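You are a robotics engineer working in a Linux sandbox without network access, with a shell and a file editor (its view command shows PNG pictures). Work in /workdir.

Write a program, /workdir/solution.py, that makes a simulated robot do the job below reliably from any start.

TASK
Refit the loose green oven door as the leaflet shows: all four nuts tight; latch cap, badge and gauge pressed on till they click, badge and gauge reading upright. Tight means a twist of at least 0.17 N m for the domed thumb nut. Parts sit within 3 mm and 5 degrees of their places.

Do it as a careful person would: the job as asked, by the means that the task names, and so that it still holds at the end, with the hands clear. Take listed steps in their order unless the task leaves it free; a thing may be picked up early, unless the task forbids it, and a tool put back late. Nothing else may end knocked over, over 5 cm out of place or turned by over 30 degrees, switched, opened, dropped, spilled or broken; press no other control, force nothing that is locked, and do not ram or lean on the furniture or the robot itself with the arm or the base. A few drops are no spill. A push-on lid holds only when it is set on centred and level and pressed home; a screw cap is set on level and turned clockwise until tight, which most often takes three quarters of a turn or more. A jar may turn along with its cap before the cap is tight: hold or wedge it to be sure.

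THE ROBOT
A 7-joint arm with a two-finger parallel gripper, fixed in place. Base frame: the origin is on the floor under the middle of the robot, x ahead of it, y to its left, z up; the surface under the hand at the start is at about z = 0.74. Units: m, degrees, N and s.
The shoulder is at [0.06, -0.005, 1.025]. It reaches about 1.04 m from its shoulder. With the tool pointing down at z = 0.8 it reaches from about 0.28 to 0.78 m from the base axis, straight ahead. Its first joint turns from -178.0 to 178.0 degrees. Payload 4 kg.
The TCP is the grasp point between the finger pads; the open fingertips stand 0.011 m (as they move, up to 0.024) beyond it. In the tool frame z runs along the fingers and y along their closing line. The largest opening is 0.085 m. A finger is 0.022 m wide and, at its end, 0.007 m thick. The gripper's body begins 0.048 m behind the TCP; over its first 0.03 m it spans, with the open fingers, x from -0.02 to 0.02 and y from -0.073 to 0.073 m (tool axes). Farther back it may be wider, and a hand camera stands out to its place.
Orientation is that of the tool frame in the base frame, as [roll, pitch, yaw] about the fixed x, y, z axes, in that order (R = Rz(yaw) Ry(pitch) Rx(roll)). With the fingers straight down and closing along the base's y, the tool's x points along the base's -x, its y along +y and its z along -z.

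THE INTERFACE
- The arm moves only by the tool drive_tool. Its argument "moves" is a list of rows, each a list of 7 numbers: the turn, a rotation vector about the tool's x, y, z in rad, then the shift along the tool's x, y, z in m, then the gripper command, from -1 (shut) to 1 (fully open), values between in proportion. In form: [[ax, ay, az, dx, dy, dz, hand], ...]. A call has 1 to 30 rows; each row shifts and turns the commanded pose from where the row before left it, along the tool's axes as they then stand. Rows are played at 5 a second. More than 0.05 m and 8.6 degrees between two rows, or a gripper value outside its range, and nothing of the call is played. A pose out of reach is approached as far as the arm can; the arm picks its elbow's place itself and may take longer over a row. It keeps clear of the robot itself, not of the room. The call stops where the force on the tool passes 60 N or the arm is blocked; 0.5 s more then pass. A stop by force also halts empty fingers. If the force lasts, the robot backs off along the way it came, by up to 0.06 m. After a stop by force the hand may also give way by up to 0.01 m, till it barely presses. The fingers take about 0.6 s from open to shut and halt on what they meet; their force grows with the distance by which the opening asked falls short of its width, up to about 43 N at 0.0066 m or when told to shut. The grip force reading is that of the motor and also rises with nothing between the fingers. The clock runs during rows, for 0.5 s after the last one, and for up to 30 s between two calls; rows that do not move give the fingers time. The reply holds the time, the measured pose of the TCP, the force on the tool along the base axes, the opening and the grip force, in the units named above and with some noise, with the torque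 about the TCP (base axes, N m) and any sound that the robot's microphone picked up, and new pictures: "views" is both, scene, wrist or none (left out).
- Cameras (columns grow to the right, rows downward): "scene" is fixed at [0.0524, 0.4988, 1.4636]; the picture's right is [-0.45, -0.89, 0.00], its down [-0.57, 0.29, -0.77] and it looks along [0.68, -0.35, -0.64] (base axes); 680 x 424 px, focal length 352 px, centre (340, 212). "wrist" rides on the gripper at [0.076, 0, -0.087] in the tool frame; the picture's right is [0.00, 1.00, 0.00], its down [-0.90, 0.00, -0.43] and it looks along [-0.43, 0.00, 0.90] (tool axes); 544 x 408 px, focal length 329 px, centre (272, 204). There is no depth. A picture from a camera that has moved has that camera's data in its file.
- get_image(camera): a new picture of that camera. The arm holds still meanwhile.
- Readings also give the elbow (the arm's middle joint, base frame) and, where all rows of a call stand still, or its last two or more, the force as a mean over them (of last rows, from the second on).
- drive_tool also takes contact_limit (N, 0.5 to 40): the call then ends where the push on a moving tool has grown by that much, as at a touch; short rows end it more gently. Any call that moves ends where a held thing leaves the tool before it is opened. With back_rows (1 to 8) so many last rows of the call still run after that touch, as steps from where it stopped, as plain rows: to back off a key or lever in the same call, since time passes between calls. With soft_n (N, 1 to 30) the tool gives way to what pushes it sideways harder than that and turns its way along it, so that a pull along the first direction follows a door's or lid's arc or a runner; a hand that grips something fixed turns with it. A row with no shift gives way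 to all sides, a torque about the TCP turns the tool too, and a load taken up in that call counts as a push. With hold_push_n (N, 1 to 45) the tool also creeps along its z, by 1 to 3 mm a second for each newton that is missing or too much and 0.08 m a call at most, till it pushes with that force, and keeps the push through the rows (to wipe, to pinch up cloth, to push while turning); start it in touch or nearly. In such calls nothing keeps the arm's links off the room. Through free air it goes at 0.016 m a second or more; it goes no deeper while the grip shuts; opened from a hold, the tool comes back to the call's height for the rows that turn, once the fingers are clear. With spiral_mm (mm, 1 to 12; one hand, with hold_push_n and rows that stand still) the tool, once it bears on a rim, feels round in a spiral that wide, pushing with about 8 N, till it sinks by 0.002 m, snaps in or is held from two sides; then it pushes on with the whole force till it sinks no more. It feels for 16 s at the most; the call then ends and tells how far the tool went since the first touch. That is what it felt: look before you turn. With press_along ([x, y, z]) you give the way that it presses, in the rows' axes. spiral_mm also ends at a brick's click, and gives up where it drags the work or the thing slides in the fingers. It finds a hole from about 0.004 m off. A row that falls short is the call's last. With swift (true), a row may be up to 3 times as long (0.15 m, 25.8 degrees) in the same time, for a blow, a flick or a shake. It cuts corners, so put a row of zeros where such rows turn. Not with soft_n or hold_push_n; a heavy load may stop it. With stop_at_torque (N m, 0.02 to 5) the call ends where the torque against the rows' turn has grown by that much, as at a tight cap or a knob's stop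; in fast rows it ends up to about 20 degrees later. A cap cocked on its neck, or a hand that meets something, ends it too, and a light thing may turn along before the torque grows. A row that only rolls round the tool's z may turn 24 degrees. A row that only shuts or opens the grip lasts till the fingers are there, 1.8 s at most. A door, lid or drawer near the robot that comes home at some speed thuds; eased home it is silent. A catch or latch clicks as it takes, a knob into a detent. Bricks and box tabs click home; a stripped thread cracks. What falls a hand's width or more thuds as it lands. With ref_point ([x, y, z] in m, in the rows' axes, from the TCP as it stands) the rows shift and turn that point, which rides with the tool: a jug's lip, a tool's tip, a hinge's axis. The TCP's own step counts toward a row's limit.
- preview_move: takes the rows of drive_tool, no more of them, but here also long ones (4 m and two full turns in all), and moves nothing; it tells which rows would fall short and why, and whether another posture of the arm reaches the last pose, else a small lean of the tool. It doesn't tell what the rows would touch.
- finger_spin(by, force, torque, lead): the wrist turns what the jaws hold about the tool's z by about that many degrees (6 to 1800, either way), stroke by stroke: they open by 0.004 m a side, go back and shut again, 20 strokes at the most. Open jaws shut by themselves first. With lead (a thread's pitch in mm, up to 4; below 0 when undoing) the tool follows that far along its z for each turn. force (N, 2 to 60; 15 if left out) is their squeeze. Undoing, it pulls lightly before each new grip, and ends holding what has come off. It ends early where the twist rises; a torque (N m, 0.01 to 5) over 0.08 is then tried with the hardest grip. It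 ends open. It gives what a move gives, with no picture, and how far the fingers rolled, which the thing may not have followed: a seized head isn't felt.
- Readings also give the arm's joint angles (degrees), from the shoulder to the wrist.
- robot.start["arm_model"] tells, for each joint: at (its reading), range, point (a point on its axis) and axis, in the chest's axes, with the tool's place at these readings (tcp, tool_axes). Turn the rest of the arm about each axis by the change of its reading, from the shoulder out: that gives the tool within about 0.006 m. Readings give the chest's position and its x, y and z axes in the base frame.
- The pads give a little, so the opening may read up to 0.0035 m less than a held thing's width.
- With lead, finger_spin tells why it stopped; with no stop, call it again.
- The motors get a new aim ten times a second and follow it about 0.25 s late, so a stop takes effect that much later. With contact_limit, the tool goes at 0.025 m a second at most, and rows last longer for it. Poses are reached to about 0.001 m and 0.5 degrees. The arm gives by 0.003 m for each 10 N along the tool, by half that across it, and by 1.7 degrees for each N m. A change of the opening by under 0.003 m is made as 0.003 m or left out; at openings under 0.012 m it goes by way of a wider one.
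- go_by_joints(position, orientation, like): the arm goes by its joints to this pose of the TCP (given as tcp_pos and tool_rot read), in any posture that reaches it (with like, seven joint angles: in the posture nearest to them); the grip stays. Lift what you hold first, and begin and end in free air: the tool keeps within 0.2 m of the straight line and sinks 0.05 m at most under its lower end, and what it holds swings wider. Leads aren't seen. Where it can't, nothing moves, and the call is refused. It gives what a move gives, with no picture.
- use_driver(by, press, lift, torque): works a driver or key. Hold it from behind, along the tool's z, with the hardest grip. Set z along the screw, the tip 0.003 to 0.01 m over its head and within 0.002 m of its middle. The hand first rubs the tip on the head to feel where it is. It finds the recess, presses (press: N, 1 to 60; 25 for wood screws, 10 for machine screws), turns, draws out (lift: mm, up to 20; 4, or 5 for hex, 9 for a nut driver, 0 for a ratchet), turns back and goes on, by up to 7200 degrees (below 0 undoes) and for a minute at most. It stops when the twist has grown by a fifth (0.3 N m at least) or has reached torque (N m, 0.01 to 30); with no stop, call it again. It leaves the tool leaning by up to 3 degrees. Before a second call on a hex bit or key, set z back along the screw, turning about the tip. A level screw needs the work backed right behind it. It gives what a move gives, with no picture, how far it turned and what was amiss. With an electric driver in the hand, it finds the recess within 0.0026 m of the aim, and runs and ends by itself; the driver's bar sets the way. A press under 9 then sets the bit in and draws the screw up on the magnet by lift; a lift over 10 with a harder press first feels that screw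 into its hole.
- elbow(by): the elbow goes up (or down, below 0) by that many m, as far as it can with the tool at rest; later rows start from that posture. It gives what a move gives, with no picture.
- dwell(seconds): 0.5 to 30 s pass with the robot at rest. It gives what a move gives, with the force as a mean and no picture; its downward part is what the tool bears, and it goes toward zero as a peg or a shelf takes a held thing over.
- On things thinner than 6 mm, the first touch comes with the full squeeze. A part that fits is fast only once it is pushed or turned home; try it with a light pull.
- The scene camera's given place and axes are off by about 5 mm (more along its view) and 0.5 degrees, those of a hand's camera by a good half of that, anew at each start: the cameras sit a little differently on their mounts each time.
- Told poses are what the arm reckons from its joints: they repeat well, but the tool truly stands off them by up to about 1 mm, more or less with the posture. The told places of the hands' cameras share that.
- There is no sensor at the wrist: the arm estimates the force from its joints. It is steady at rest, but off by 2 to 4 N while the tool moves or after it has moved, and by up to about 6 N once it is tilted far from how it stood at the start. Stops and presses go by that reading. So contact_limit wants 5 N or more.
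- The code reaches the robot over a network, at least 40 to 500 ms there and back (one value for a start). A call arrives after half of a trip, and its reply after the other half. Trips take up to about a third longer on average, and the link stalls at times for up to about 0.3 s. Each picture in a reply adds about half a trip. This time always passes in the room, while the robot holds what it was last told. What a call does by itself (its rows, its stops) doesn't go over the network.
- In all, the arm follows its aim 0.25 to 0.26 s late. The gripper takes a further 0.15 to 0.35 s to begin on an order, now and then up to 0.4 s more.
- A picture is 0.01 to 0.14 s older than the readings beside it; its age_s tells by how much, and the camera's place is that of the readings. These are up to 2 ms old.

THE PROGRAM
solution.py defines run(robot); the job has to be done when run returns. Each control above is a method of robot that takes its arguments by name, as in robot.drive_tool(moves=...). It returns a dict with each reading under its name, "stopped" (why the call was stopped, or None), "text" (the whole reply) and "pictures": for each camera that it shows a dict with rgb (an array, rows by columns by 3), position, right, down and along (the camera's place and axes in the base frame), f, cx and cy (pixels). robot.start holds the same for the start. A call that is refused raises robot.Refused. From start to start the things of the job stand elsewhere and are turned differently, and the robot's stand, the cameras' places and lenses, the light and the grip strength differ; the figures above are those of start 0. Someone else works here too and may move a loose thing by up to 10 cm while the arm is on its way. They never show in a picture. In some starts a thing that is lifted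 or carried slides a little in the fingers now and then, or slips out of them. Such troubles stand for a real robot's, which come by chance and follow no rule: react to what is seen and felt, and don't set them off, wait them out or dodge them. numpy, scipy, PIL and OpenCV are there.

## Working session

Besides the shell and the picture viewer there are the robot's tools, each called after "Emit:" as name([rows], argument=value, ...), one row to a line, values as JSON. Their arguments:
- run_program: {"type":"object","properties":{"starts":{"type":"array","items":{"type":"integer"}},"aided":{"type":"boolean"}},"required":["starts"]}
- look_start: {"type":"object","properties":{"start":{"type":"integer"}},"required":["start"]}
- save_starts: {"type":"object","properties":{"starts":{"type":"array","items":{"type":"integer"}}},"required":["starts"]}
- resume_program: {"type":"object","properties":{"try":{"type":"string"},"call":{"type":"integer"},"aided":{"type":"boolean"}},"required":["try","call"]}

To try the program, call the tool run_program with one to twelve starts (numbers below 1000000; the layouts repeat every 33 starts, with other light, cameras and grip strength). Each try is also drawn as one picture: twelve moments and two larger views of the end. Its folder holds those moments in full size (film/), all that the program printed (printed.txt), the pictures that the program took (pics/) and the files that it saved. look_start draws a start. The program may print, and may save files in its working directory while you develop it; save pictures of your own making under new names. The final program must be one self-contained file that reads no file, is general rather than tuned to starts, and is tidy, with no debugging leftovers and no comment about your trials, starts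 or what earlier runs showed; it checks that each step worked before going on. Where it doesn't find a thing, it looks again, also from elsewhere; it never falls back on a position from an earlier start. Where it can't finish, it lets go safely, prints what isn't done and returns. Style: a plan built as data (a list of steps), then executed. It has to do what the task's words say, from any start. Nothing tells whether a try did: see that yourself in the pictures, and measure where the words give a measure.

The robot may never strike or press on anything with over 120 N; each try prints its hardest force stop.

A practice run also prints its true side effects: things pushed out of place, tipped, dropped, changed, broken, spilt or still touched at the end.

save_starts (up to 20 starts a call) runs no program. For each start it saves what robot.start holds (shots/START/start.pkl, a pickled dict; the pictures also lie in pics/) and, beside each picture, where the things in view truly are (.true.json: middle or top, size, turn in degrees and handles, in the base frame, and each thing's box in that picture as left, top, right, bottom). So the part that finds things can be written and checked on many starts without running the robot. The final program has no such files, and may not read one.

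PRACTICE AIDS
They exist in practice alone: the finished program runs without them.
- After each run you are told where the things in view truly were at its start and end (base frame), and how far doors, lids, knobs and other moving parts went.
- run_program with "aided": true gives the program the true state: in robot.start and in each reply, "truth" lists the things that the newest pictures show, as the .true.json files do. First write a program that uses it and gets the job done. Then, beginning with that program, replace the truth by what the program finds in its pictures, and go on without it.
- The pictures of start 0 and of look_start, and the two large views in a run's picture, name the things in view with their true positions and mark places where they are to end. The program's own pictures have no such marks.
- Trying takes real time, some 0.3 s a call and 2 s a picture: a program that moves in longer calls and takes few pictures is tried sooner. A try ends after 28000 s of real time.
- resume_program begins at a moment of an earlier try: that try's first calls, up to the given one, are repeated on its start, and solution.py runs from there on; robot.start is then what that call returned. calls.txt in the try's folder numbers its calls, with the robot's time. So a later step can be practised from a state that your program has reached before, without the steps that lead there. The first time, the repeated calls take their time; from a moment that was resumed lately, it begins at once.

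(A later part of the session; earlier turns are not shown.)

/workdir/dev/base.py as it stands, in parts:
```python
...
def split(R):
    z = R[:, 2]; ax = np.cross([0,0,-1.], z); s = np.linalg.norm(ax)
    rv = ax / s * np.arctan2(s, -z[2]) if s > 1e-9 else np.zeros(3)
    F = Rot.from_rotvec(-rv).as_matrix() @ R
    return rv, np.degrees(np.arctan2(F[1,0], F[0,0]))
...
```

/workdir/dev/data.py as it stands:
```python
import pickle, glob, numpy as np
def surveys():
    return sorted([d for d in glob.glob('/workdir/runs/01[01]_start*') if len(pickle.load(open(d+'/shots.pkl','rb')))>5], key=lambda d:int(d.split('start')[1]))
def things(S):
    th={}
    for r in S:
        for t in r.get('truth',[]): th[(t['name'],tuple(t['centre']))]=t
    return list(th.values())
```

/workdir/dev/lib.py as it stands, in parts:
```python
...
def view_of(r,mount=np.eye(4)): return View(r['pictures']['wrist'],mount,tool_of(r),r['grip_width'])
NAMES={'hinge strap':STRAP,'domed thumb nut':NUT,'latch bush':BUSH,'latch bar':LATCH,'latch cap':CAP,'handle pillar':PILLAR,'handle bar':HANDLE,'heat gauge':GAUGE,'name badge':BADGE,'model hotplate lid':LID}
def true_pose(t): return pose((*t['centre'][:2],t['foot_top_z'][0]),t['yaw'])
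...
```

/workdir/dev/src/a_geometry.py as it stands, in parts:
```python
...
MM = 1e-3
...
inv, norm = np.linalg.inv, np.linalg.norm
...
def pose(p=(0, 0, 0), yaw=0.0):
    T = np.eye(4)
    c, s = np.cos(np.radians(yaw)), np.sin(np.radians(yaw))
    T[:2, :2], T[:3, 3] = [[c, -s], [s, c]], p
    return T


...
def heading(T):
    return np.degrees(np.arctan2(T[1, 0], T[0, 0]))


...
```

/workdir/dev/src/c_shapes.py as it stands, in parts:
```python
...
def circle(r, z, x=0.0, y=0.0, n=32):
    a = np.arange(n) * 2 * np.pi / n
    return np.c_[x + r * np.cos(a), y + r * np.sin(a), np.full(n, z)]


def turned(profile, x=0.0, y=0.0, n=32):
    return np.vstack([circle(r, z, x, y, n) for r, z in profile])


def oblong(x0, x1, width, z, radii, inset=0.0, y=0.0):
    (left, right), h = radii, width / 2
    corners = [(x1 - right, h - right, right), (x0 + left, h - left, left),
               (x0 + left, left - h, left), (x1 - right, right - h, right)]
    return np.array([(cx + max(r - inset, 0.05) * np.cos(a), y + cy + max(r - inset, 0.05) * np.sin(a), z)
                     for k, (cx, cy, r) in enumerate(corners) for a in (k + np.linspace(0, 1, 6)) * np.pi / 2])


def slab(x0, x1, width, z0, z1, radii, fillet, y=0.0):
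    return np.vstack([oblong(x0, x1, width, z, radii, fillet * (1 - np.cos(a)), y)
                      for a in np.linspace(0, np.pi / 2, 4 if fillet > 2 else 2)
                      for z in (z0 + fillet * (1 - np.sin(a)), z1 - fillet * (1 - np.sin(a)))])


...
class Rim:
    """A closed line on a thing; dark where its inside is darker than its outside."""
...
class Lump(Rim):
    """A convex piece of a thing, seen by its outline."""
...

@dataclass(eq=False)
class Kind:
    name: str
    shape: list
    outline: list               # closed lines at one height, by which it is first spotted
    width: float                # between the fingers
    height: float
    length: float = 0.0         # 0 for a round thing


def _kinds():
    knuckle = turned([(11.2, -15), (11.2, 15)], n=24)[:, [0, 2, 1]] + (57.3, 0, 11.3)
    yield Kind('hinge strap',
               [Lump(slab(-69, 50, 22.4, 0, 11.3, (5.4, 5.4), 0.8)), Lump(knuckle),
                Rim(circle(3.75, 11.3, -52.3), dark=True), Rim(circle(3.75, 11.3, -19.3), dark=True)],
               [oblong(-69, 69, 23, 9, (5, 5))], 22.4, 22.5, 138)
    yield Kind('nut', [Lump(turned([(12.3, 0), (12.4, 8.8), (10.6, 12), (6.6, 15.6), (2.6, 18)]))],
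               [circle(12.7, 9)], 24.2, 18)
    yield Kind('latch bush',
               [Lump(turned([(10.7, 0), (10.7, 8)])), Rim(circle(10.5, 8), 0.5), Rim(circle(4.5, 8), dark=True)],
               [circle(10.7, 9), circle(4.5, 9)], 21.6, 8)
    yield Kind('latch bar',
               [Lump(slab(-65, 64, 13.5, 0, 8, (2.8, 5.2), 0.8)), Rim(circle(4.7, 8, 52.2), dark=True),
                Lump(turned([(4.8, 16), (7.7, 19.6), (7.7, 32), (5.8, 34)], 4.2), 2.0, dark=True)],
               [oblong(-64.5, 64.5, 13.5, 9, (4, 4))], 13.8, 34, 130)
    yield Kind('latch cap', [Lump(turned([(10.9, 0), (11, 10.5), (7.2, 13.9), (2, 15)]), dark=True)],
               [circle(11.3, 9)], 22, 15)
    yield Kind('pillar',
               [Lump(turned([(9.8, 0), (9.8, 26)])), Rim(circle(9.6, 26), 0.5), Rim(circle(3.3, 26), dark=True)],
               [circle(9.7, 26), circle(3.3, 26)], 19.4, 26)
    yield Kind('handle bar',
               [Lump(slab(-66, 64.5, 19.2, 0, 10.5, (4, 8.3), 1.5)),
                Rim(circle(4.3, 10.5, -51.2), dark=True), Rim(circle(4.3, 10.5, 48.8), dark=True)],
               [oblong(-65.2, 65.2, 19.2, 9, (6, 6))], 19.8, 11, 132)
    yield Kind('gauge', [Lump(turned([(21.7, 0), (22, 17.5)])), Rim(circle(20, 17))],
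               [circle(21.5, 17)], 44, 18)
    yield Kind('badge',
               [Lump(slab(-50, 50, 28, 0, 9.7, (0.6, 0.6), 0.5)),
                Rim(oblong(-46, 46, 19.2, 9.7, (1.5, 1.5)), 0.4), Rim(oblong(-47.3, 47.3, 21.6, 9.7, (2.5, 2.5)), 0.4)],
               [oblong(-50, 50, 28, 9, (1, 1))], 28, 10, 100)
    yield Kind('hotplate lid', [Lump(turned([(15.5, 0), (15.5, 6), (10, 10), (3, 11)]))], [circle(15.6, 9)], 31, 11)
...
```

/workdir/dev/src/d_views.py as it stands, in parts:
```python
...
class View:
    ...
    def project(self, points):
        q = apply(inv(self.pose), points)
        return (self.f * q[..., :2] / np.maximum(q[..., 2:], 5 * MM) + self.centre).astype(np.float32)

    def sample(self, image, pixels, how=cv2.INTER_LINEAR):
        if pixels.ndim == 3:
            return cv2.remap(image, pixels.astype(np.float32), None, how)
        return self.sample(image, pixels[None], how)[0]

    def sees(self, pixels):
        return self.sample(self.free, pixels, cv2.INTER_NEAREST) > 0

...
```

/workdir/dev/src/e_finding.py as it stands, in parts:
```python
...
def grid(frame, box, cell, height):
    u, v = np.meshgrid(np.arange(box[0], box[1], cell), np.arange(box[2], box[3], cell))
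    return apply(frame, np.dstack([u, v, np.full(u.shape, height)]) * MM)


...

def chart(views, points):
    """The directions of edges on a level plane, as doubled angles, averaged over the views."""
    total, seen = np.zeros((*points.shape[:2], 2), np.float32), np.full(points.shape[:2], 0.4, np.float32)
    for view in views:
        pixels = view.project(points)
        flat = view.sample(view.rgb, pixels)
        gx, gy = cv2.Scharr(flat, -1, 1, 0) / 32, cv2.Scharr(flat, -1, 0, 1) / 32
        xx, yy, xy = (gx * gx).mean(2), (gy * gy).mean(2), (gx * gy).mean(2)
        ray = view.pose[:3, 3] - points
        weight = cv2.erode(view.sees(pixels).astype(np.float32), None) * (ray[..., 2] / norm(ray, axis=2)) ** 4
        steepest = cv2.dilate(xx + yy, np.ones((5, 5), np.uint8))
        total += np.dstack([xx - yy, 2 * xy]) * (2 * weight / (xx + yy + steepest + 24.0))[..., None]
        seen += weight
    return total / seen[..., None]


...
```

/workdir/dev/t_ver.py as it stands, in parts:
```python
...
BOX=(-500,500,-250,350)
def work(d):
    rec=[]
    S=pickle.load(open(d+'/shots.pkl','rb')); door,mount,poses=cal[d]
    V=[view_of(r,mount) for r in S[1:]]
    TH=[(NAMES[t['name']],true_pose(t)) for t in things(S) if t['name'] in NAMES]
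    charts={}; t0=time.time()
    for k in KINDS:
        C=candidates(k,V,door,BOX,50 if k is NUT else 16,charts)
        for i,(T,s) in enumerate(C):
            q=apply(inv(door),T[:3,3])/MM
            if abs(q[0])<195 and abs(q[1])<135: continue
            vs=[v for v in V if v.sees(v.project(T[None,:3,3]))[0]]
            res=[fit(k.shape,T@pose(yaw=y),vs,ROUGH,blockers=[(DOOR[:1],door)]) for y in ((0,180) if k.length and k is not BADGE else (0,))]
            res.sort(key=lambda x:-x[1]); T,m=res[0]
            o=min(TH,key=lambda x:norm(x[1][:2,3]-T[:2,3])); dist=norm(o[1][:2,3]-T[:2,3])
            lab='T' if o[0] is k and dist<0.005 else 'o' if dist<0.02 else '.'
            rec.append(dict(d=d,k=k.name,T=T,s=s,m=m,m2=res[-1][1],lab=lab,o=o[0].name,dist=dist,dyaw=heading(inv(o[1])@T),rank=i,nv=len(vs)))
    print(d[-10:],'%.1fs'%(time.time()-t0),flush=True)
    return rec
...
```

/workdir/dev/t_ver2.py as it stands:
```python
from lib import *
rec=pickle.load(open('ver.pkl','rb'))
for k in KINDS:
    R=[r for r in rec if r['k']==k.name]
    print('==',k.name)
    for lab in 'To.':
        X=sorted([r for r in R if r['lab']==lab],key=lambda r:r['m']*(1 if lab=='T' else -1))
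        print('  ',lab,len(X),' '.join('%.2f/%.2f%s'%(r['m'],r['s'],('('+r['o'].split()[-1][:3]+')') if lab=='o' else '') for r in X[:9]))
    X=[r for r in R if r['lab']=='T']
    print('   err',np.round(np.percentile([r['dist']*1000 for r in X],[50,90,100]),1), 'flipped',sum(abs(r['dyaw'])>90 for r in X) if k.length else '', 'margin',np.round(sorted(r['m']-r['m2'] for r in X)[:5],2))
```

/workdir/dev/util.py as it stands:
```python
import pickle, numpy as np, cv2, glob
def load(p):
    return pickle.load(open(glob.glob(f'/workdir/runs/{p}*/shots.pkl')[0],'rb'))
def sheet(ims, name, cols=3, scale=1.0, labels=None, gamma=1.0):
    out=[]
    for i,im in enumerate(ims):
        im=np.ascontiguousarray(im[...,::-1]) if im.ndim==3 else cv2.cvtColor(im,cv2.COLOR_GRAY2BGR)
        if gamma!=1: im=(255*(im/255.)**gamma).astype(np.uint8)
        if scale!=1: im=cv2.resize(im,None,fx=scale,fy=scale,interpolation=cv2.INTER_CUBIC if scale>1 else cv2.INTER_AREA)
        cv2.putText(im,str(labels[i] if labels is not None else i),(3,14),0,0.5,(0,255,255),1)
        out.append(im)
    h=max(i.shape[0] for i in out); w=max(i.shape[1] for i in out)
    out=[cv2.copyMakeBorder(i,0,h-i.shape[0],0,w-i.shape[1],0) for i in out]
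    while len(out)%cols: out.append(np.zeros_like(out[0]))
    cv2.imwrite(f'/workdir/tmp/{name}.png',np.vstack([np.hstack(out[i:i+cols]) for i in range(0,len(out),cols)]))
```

View /workdir/tmp/a.png

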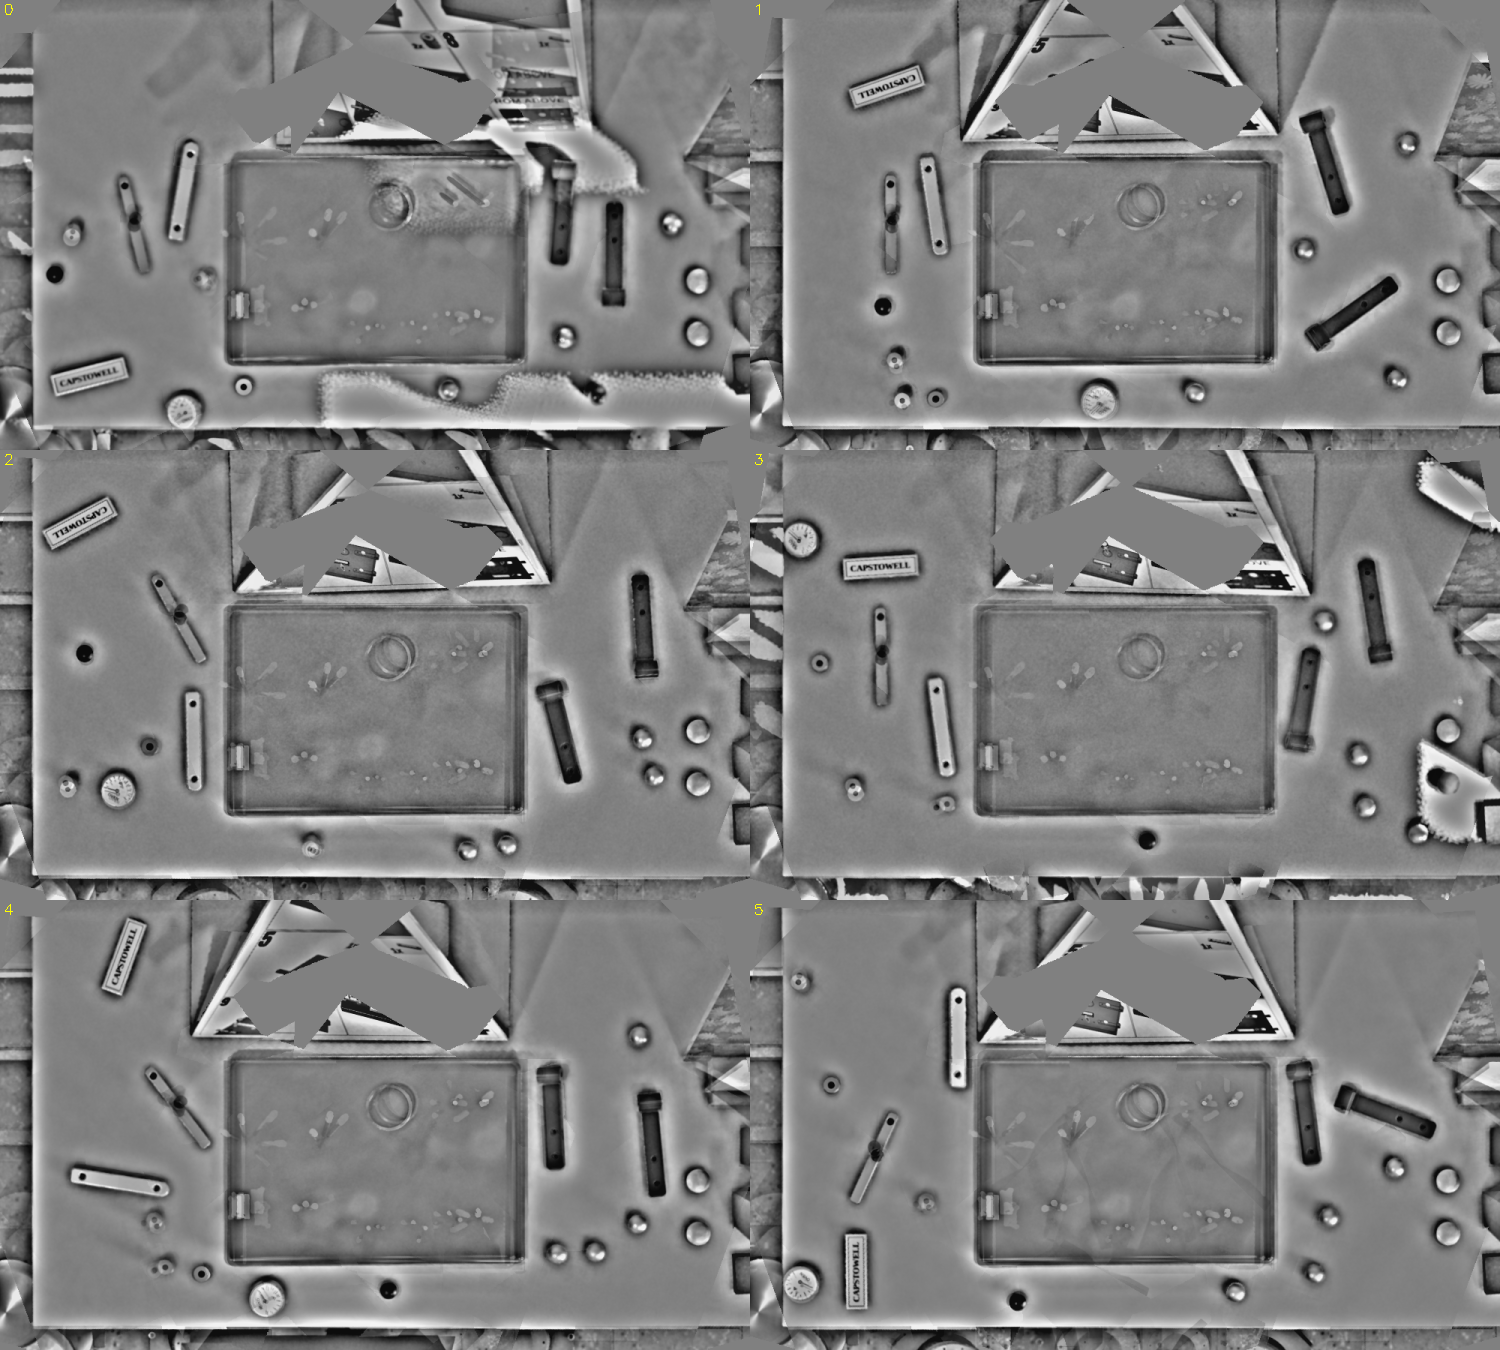

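```bash
cd /workdir/dev; cat > t_rel.py <<'E'
from lib import *
out=pickle.load(open('rel.pkl','rb')); BOX=(-500,500,-250,350)
ims=[]
for name in NAMES:
  P=[]
  for d,(R,TH) in out.items():
    for n,T in TH:
        if n==name:
            g=grid(T,(-85,85,-35,35),1.0,0)[...,:2]*1000-(BOX[0],BOX[2])
            P.append(cv2.remap(R[...,0].copy(),g.astype(np.float32),None,cv2.INTER_LINEAR))
  M=np.mean(P,0); ims.append(np.clip(128+400*M[::-1],0,255).astype(np.uint8))
  if NAMES[name].length: print(name,(M[35:60:2,85-35]*100).round().astype(int),(M[35,::5]*100).round().astype(int))
sheet(ims,'a',3,3,list(NAMES))
E
python t_rel.py
```

```text
hinge strap [-15 -15 -16 -18 -21 -22  -9   0   5   9  12  13  13] [  7   8   5  -9 -28 -26 -27 -27 -17 -15 -15 -14 -16 -27 -18 -15 -15 -15
 -16 -15 -15 -15 -14 -13 -14 -18 -20 -14 -10 -17 -25 -13   0   8]
latch bar [  5   5   5  -1 -14 -16 -10  -4   0   2   3   4   4] [  4   4   2  -5  -6  -1   1   2   4   4   5   5   6   7   6  -1  -9 -25
 -29 -26 -12   0   6   9   9   8   8 -26 -29   5  -7  -5   3   3]
handle bar [ 14  14  14  15  12  -6 -20 -21 -15  -8  -3   1   3] [  3   2  -2 -15   7  15   1 -29   6  15  14  13  12  11  11  11  11  11
  11  11  11  11  11  12  12  13   4 -29   2  14   8 -12  -1   2]
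name badge [ 13   8   5  15  14   6  12  -4 -22 -20 -14  -7  -3] [  2   1   5   4   3  -2 -16  -2   7 -12  13  -7  -2 -14 -14   8   2   0
 -10 -20  -3 -19  -7  12 -10  15   8  -8 -14  -1   4   5   3   1]
```

View /workdir/tmp/a.png

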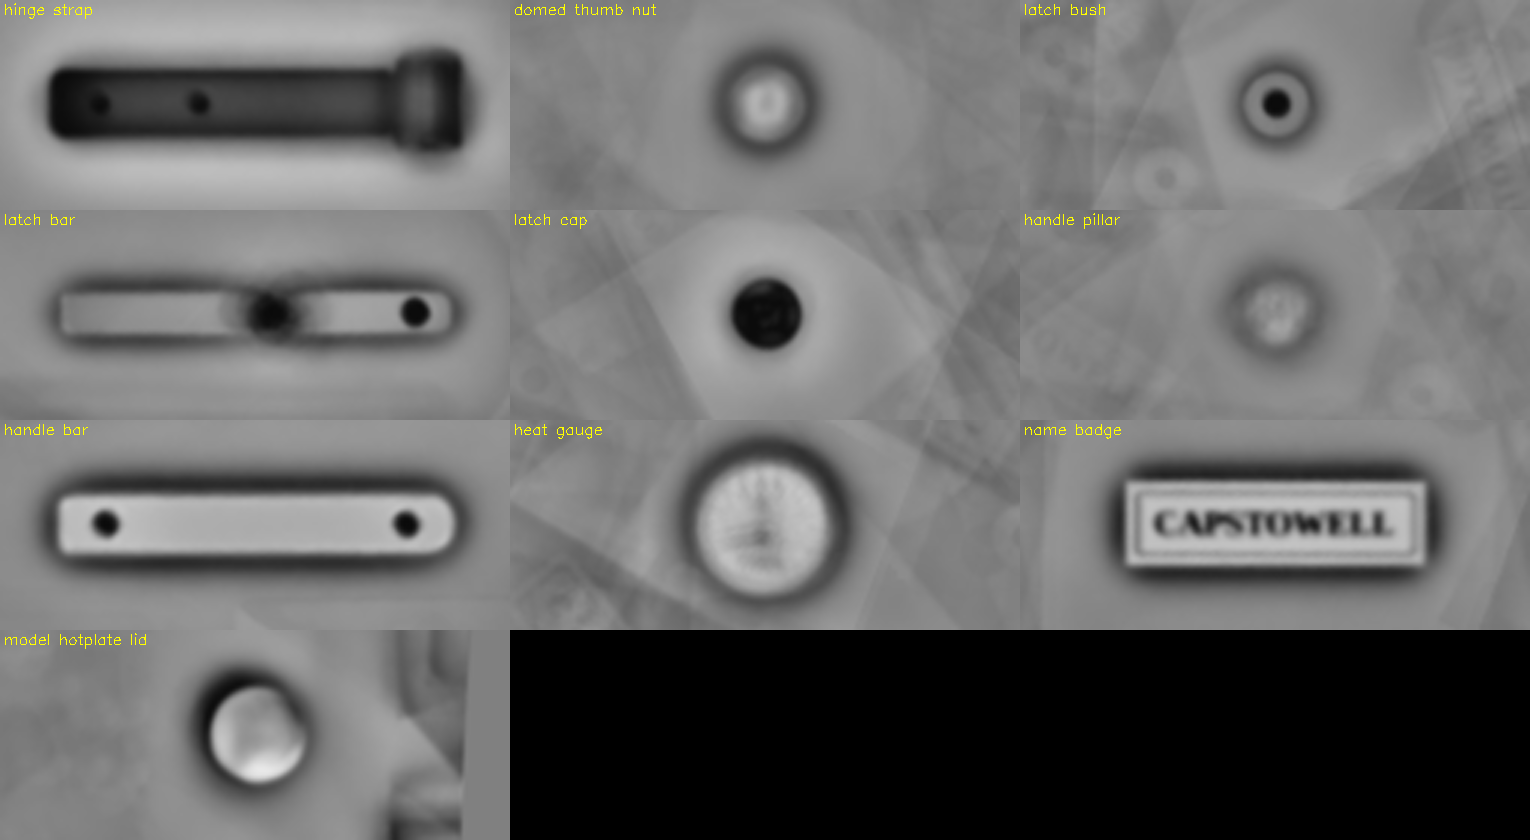

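```bash
cd /workdir/dev; cp src/e_finding.py e_finding_old.txt; python - <<'E'
s=open('src/c_shapes.py').read()
i=s.index('@dataclass(eq=False)')
s=s[:i]+'''@dataclass(eq=False)
class Kind:
    name: str
    shape: list
    look: list                  # areas seen from above, the outline first, each with its log brightness on the table
    width: float                # between the fingers
    height: float
    length: float = 0.0         # 0 for a round thing


def _kinds():
    def bar(length, width, radius):
        return oblong(-length / 2, length / 2, width, 0, (radius, radius))

    knuckle = turned([(11.2, -15), (11.2, 15)], n=24)[:, [0, 2, 1]] + (57.3, 0, 11.3)
    yield Kind('hinge strap',
               [Lump(slab(-69, 50, 22.4, 0, 11.3, (5.4, 5.4), 0.8)), Lump(knuckle),
                Rim(circle(3.75, 11.3, -52.3), dark=True), Rim(circle(3.75, 11.3, -19.3), dark=True)],
               [(bar(138, 23, 5), -0.8), (oblong(46, 69, 32, 0, (2, 2)), -0.8),
                (circle(3.7, 0, -52.3), -1.3), (circle(3.7, 0, -19.3), -1.3)], 22.4, 22.5, 138)
    yield Kind('nut', [Lump(turned([(12.3, 0), (12.4, 8.8), (10.6, 12), (6.6, 15.6), (2.6, 18)]))],
               [(circle(12.5, 0), -0.17), (circle(10, 0), -0.07), (circle(7.5, 0), 0.05)], 24.2, 18)
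    yield Kind('latch bush',
               [Lump(turned([(10.7, 0), (10.7, 8)])), Rim(circle(10.5, 8), 0.5), Rim(circle(4.5, 8), dark=True)],
               [(circle(10.7, 0), -0.15), (circle(4.5, 0), -1.0)], 21.6, 8)
    yield Kind('latch bar',
               [Lump(slab(-65, 64, 13.5, 0, 8, (2.8, 5.2), 0.8)), Rim(circle(4.7, 8, 52.2), dark=True),
                Lump(turned([(4.8, 16), (7.7, 19.6), (7.7, 32), (5.8, 34)], 4.2), 2.0, dark=True)],
               [(bar(129, 13.5, 4), -0.05), (circle(4.7, 0, 52.2), -1.0), (circle(8, 0, 4.2), -0.6)], 13.8, 34, 130)
    yield Kind('latch cap', [Lump(turned([(10.9, 0), (11, 10.5), (7.2, 13.9), (2, 15)]), dark=True)],
               [(circle(11.3, 0), -1.1)], 22, 15)
    yield Kind('pillar',
               [Lump(turned([(9.8, 0), (9.8, 26)])), Rim(circle(9.6, 26), 0.5), Rim(circle(3.3, 26), dark=True)],
               [(circle(10, 0), -0.07)], 19.4, 26)
    yield Kind('handle bar',
               [Lump(slab(-66, 64.5, 19.2, 0, 10.5, (4, 8.3), 1.5)),
                Rim(circle(4.3, 10.5, -51.2), dark=True), Rim(circle(4.3, 10.5, 48.8), dark=True)],
               [(oblong(-66, 64.5, 19.2, 0, (4, 8.3)), 0.1),
                (circle(4.3, 0, -51.2), -0.9), (circle(4.3, 0, 48.8), -0.9)], 19.8, 11, 132)
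    yield Kind('gauge', [Lump(turned([(21.7, 0), (22, 17.5)])), Rim(circle(20, 17))],
               [(circle(22, 0), 0.15), (circle(8, 0), 0.08)], 44, 18)
    yield Kind('badge',
               [Lump(slab(-50, 50, 28, 0, 9.7, (0.6, 0.6), 0.5)),
                Rim(oblong(-46, 46, 19.2, 9.7, (1.5, 1.5)), 0.4), Rim(oblong(-47.3, 47.3, 21.6, 9.7, (2.5, 2.5)), 0.4)],
               [(bar(100, 28, 1), 0.1), (bar(80, 8, 1), -0.15)], 28, 10, 100)
    yield Kind('hotplate lid', [Lump(turned([(15.5, 0), (15.5, 6), (10, 10), (3, 11)]))],
               [(circle(15.3, 0), 0.05)], 31, 11)


KINDS = STRAP, NUT, BUSH, LATCH, CAP, PILLAR, HANDLE, GAUGE, BADGE, LID = list(_kinds())


'''
open('src/c_shapes.py','w').write(s)
s=open('src/e_finding.py').read()
i=s.index('def chart(')
s=s[:i]+'''def blur(image, sigma):
    return cv2.GaussianBlur(image, (0, 0), sigma)


def relief(views, frame, box):
    """Local contrast on a level plane, at 1 mm a cell and averaged over the views, and where that is seen."""
    points = grid(frame, box, 1.0, 8)
    total, weights = np.zeros((2, *points.shape[:2]), np.float32)
    for view in views:
        pixels, ray = view.project(points), view.pose[:3, 3] - points
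        seen = cv2.erode(view.sees(pixels).astype(np.float32), None)
        light = np.log(view.sample(view.rgb, pixels).mean(2) + 10)
        weight = seen * (ray[..., 2] / norm(ray, axis=2)) ** 6
        total += weight * np.clip(light - blur(light * seen, 12) / (blur(seen, 12) + 1e-6), -0.3, 0.3)
        weights += weight
    return total / (weights + 0.02)


def likeness(kind):
    """What relief shows of a kind with its shadow round it, and the window to compare it in."""
    half = int(max(kind.length, kind.width) / 2) + 18
    fine, body = np.zeros((2, 8 * half + 4, 8 * half + 4), np.float32)
    for area, tone in kind.look:
        for image, value in ((fine, tone), (body, 1.0)):
            cv2.fillConvexPoly(image, ((area[:, :2] + half) * 4 + 1.5).round().astype(np.int32), value)
    gap = cv2.distanceTransform((body == 0).astype(np.uint8), cv2.DIST_L2, 5) / 4
    fine -= 0.33 * np.exp(-gap / 6) * (gap > 0)
    light, gap = (cv2.resize(image, None, fx=0.25, fy=0.25, interpolation=cv2.INTER_AREA) for image in (fine, gap))
    light = blur(light, 1.0)
    light -= cv2.GaussianBlur(light, (0, 0), 12, borderType=cv2.BORDER_CONSTANT)
    return np.clip(light, -0.3, 0.3), np.clip((15 - gap) / 4, 0, 1)


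def candidates(kind, contrast, frame, box, count):
    """The poses within the box at which the relief looks most like the kind, and how much (up to 1)."""
    cell, (pattern, window) = 2 if kind.length else 1, likeness(kind)
    contrast, pattern = blur(contrast, 0.5 * cell)[::cell, ::cell], blur(pattern, 0.5 * cell)
    half = len(pattern) // 2
    best, best_yaw = np.full(contrast.shape, -1.0), np.zeros(contrast.shape)
    for yaw in np.arange(0, 360, 4.0) if kind.length else [0.0]:
        back = (pose((half, half, 0), -yaw) @ np.diag([cell, cell, 1, 1]) @ pose((-(half // cell), -(half // cell), 0)))
        p, w = (cv2.warpAffine(image, back[:2, [0, 1, 3]], (2 * (half // cell) + 1,) * 2,
                               flags=cv2.INTER_LINEAR | cv2.WARP_INVERSE_MAP) for image in (pattern, window))
        w /= w.sum()
        p -= (p * w).sum()
        shared, mean, square = (cv2.filter2D(image, -1, kernel, borderType=cv2.BORDER_CONSTANT)
                                for image, kernel in ((contrast, p * w), (contrast, w), (contrast ** 2, w)))
        own = (p * p * w).sum()
        match = shared / np.sqrt(own * (np.maximum(square - mean ** 2, 0) + 0.1 * own))
        best_yaw[match > best] = yaw
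        best = np.maximum(best, match)
    found = []
    for _ in range(count):
        row, column = np.unravel_index(best.argmax(), best.shape)
        where = np.array([box[0] + column * cell, box[2] + row * cell, 0]) * MM
        found.append((frame @ pose(where, best_yaw[row, column]), best.max()))
        cv2.circle(best, (int(column), int(row)), int(max(14, kind.length / 4) / cell), -1.0, -1)
    return found


'''
open('src/e_finding.py','w').write(s)
s=open('t_ver.py').read()
s=s.replace("charts={}; t0=time.time()","t0=time.time(); R=relief(V,door,BOX)").replace("candidates(k,V,door,BOX,50 if k is NUT else 16,charts)","candidates(k,R,door,BOX,8 if k.length else 20)")
open('t_ver.py','w').write(s)
s=open('t_ver2.py').read()
s=s.replace("key=lambda r:r['m']*","key=lambda r:(r['m']+r['s'])*").replace("    print('   err'","    print('   maxrank',max(r['rank'] for r in X),'err'")
open('t_ver2.py','w').write(s)
E
python t_ver.py | tr '\n' ' '; python t_ver2.py
```

```text
010_start4 16.1s 010_start0 20.5s 010_start6 18.9s 010_start1 17.9s 11_start10 14.2s 011_start7 19.9s 10_start13 15.0s 011_start9 14.5s 11_start15 19.2s 11_start18 20.0s 11_start17 15.6s 11_start22 15.3s 11_start25 14.5s 11_start34 14.3s 10_start32 14.4s 11_start38 13.6s == hinge strap
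   T 31 0.48/0.76 0.52/0.75 0.56/0.77 0.52/0.82 0.52/0.86 0.53/0.85 0.56/0.83 0.59/0.82 0.59/0.82
   o 0 
   . 81 0.44/0.69 0.45/0.66 0.41/0.67 0.44/0.62 0.41/0.64 0.39/0.64 0.40/0.64 0.39/0.64 0.42/0.61
   maxrank 1 err [0.9 1.6 2. ] flipped 0 margin [0.14 0.16 0.18 0.18 0.2 ]
== nut
   T 59 0.31/0.42 0.27/0.53 0.32/0.50 0.29/0.53 0.27/0.57 0.23/0.63 0.23/0.64 0.25/0.63 0.22/0.66
   o 38 0.25/0.77(nut) 0.19/0.80(nut) 0.23/0.68(pil) 0.19/0.71(nut) 0.28/0.62(pil) 0.24/0.59(pil) 0.18/0.64(pil) 0.19/0.60(pil) 0.20/0.59(pil)
   . 171 0.17/0.54 0.10/0.59 0.17/0.51 0.23/0.44 0.12/0.54 0.18/0.48 0.17/0.49 0.19/0.46 0.21/0.44
   maxrank 15 err [1.  1.8 4.8] flipped  margin [0. 0. 0. 0. 0.]
== latch bush
   T 16 0.56/0.60 0.51/0.73 0.43/0.83 0.59/0.72 0.59/0.74 0.53/0.81 0.55/0.78 0.60/0.75 0.50/0.85
   o 78 0.47/0.58(cap) 0.47/0.58(cap) 0.43/0.60(cap) 0.46/0.57(cap) 0.46/0.57(cap) 0.43/0.59(cap) 0.45/0.56(cap) 0.44/0.57(cap) 0.43/0.57(cap)
   . 173 0.27/0.69 0.22/0.70 0.26/0.66 0.24/0.67 0.28/0.62 0.29/0.61 0.25/0.64 0.28/0.61 0.25/0.63
   maxrank 1 err [0.7 1.5 2.2] flipped  margin [0. 0. 0. 0. 0.]
== latch bar
   T 16 0.50/0.62 0.49/0.65 0.44/0.71 0.42/0.72 0.47/0.69 0.43/0.73 0.52/0.65 0.47/0.72 0.45/0.76
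   o 26 0.15/0.52(cap) 0.13/0.51(cap) 0.11/0.53(cap) 0.14/0.49(cap) 0.12/0.51(cap) 0.11/0.50(cap) 0.10/0.52(cap) 0.11/0.51(cap) 0.11/0.51(cap)
   . 86 0.40/0.42 0.25/0.43 0.25/0.42 0.23/0.43 0.22/0.44 0.23/0.42 0.17/0.48 0.20/0.44 0.21/0.43
   maxrank 0 err [1.1 2.3 2.6] flipped 0 margin [0.08 0.1  0.11 0.14 0.16]
== latch cap
   T 16 0.43/0.91 0.49/0.90 0.54/0.86 0.57/0.84 0.51/0.90 0.52/0.91 0.57/0.86 0.53/0.90 0.54/0.90
   o 49 0.45/0.78(bus) 0.42/0.72(bus) 0.28/0.79(lid) 0.43/0.62(bus) 0.37/0.65(bus) 0.44/0.58(bus) 0.42/0.60(bus) 0.38/0.57(bus) 0.32/0.62(bus)
   . 226 0.29/0.69 0.26/0.71 0.26/0.70 0.26/0.70 0.27/0.68 0.25/0.70 0.24/0.71 0.24/0.71 0.25/0.69
   maxrank 0 err [0.6 1.1 1.7] flipped  margin [0. 0. 0. 0. 0.]
== pillar
   T 29 0.40/0.40 0.38/0.44 0.43/0.42 0.41/0.46 0.46/0.42 0.41/0.47 0.47/0.41 0.40/0.50 0.51/0.40
   o 74 0.15/0.70(nut) 0.18/0.65(nut) 0.18/0.64(nut) 0.15/0.67(nut) 0.16/0.65(nut) 0.16/0.65(nut) 0.20/0.60(nut) 0.14/0.65(nut) 0.17/0.62(nut)
   . 188 0.19/0.56 0.22/0.53 0.19/0.55 0.14/0.59 0.18/0.55 0.15/0.58 0.21/0.52 0.17/0.55 0.18/0.54
   maxrank 18 err [0.8 1.4 2. ] flipped  margin [0. 0. 0. 0. 0.]
== handle bar
   T 16 0.42/0.83 0.51/0.79 0.44/0.87 0.46/0.85 0.47/0.87 0.50/0.84 0.52/0.83 0.48/0.86 0.47/0.88
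   o 0 
   . 112 0.41/0.57 0.43/0.55 0.38/0.59 0.39/0.57 0.39/0.56 0.42/0.51 0.32/0.61 0.37/0.55 0.37/0.55
   maxrank 0 err [1.1 2.  2.2] flipped 0 margin [0.01 0.01 0.01 0.01 0.01]
== gauge
   T 16 0.30/0.65 0.46/0.52 0.51/0.50 0.30/0.77 0.40/0.70 0.46/0.67 0.48/0.66 0.50/0.68 0.34/0.86
   o 1 0.13/0.35(pil)
   . 286 0.21/0.58 0.21/0.56 0.19/0.57 0.19/0.56 0.20/0.52 0.18/0.54 0.18/0.51 0.17/0.51 0.18/0.50
   maxrank 1 err [0.7 1.7 3.2] flipped  margin [0. 0. 0. 0. 0.]
== badge
   T 16 0.39/0.84 0.45/0.83 0.51/0.77 0.50/0.80 0.50/0.80 0.49/0.81 0.48/0.83 0.53/0.78 0.48/0.84
   o 0 
   . 112 0.36/0.59 0.37/0.57 0.40/0.54 0.36/0.57 0.37/0.56 0.35/0.58 0.37/0.54 0.36/0.54 0.34/0.55
   maxrank 0 err [0.8 1.6 2.4] flipped 9 margin [0. 0. 0. 0. 0.]
== hotplate lid
   T 31 0.43/0.69 0.28/0.84 0.37/0.74 0.43/0.69 0.43/0.70 0.32/0.82 0.41/0.74 0.43/0.72 0.41/0.73
   o 21 0.24/0.57(pil) 0.19/0.51(nut) 0.21/0.47(gau) 0.17/0.51(pil) 0.25/0.41(nut) 0.21/0.45(gau) 0.20/0.45(pil) 0.21/0.43(pil) 0.20/0.43(pil)
   . 242 0.25/0.53 0.23/0.52 0.20/0.55 0.23/0.52 0.20/0.54 0.23/0.51 0.24/0.50 0.23/0.51 0.19/0.54
   maxrank 1 err [1.7 2.5 2.8] flipped  margin [0. 0. 0. 0. 0.]
```

```bash
cd /workdir/dev; python - <<'E'
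s=open('src/e_finding.py').read()
s=s.replace('def relief(views, frame, box):','def relief(views, frame, box, level):').replace('points = grid(frame, box, 1.0, 8)','points = grid(frame, box, 1.0, level)')
open('src/e_finding.py','w').write(s)
E
cat > t_rel2.py <<'E'
from lib import *
cal=pickle.load(open('cal.pkl','rb')); ims=[];lab=[]; rec=pickle.load(open('ver.pkl','rb')); P=[]; bad=[]; bl=[]
for d in surveys():
    S=pickle.load(open(d+'/shots.pkl','rb')); door,mount,poses=cal[d]
    V=[view_of(r,mount) for r in S[1:]]
    TH=[(NAMES[t['name']],true_pose(t)) for t in things(S) if t['name'] in NAMES]
    for k,T in TH:
        if k is PILLAR:
            R=relief(V,T,(-40,40,-40,40),26); P.append(R); ims.append(np.clip(128+400*R[::-1],0,255).astype(np.uint8))
        c=[r for r in rec if r['d']==d and r['k']==k.name and norm(r['T'][:2,3]-T[:2,3])<0.01]
        if k is not PILLAR and (not c or max(r['s'] for r in c)<0.62):
            R=relief(V,pose(T[:3,3],heading(door)),(-80,80,-80,80),8); bad.append(np.clip(128+400*R[::-1],0,255).astype(np.uint8)); bl.append('%s %s %.2f'%(d.split('start')[1],k.name[-5:],max([r['s'] for r in c]+[0])))
M=np.mean(P,0); print((M[40,40:70:1]*100).round().astype(int))
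sheet(ims+[np.clip(128+400*M,0,255).astype(np.uint8)],'a',11,1.6); sheet(bad,'b',6,1.5,bl)
E
python t_rel2.py
```

```text
[-29 -29 -26 -17   1  13  16  16  17  14   6  -4  -8  -8  -8  -7  -6  -5
  -4  -4  -3  -2  -1  -1   0   0   1   1   1   1]
```

View /workdir/tmp/a.png

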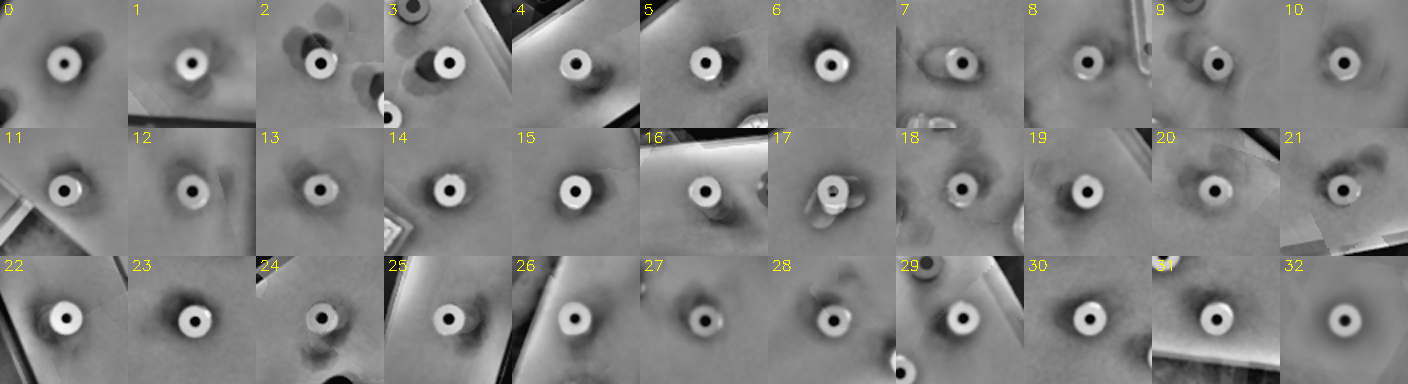

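View /workdir/tmp/b.png

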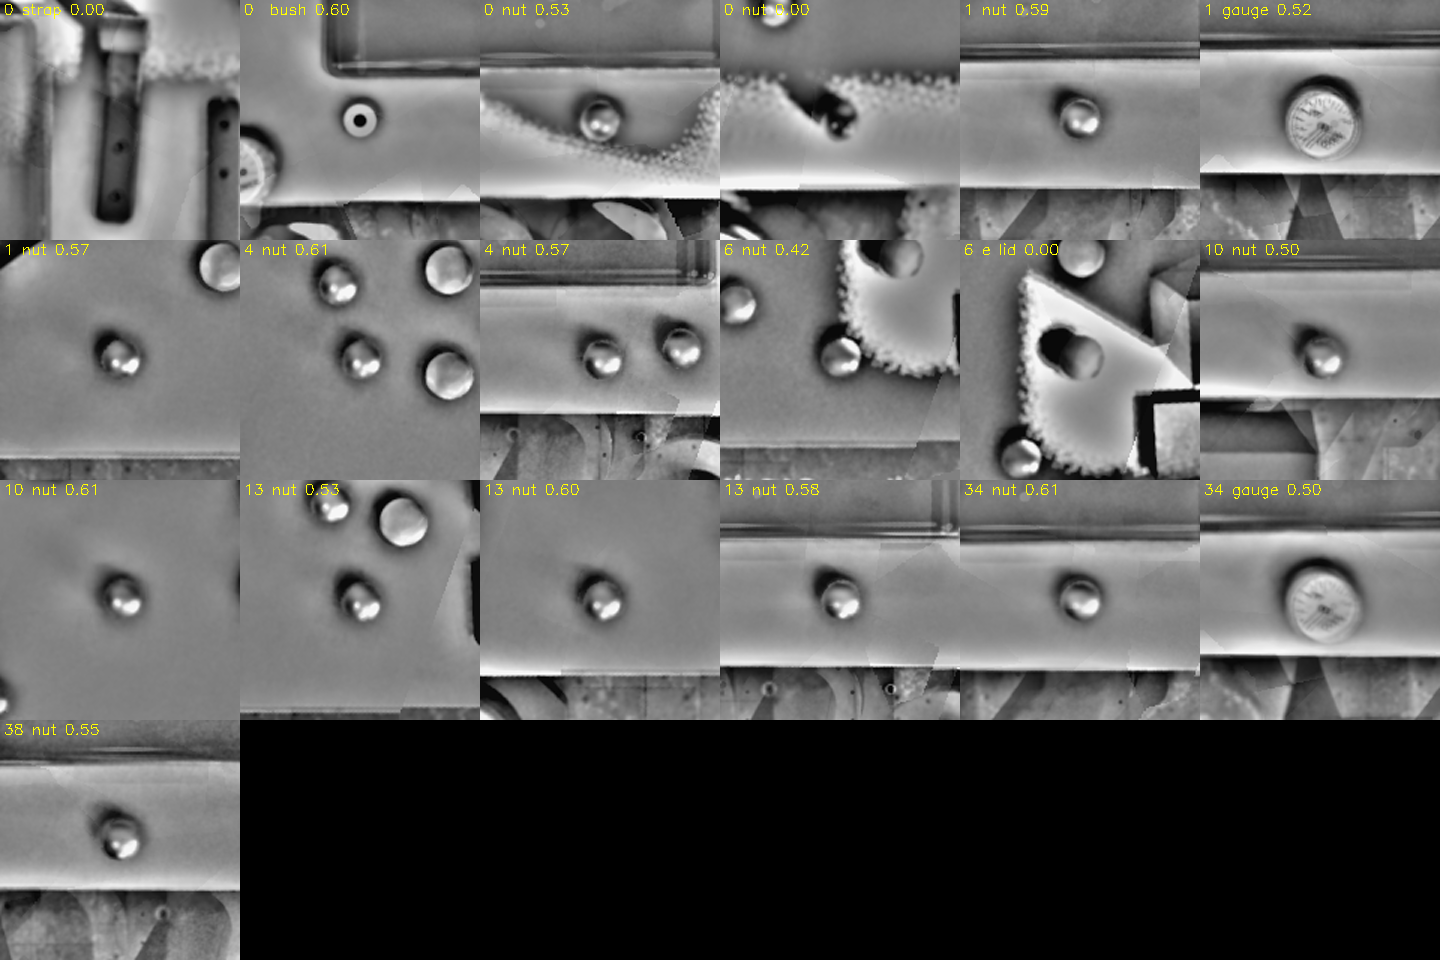

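```bash
cd /workdir/dev; cat > t_dis.py <<'E'
from lib import *
cal=pickle.load(open('cal.pkl','rb')); BOX=(-500,500,-250,350); ims=[]
for d in [d for d in surveys() if d.split('start')[1] in ('0','6','13','22')]:
    S=pickle.load(open(d+'/shots.pkl','rb')); door,mount,poses=cal[d]
    V=[view_of(r,mount) for r in S[1:]]
    pts=grid(door,BOX,1.0,0)
    Ls=[];W=[]
    for v in V:
        px=v.project(pts); m=cv2.erode(v.sees(px).astype(np.float32),None)
        L=np.log(v.sample(v.rgb,px).mean(2)+10)
        bl=lambda s:cv2.GaussianBlur(L*m,(0,0),s)/(cv2.GaussianBlur(m,(0,0),s)+1e-6)
        ray=v.pose[:3,3]-pts; W.append(m*(ray[...,2]/norm(ray,axis=2))**3); Ls.append(np.clip(bl(1.3)-bl(5),-.2,.2))
    Ls=np.array(Ls);W=np.array(W); s=W.sum(0)+1e-6; mu=(Ls*W).sum(0)/s
    var=((Ls-mu)**2*W).sum(0)/(s-(W*W).sum(0)/s+1e-3)
    D=np.sqrt(blur(var,2)/(blur(mu*mu,2)*0.15+0.02**2))
    ims.append(np.clip(60*D[::-1],0,255).astype(np.uint8))
sheet(ims,'a',2,0.75)
E
python t_dis.py
```

```text
(no output)
```

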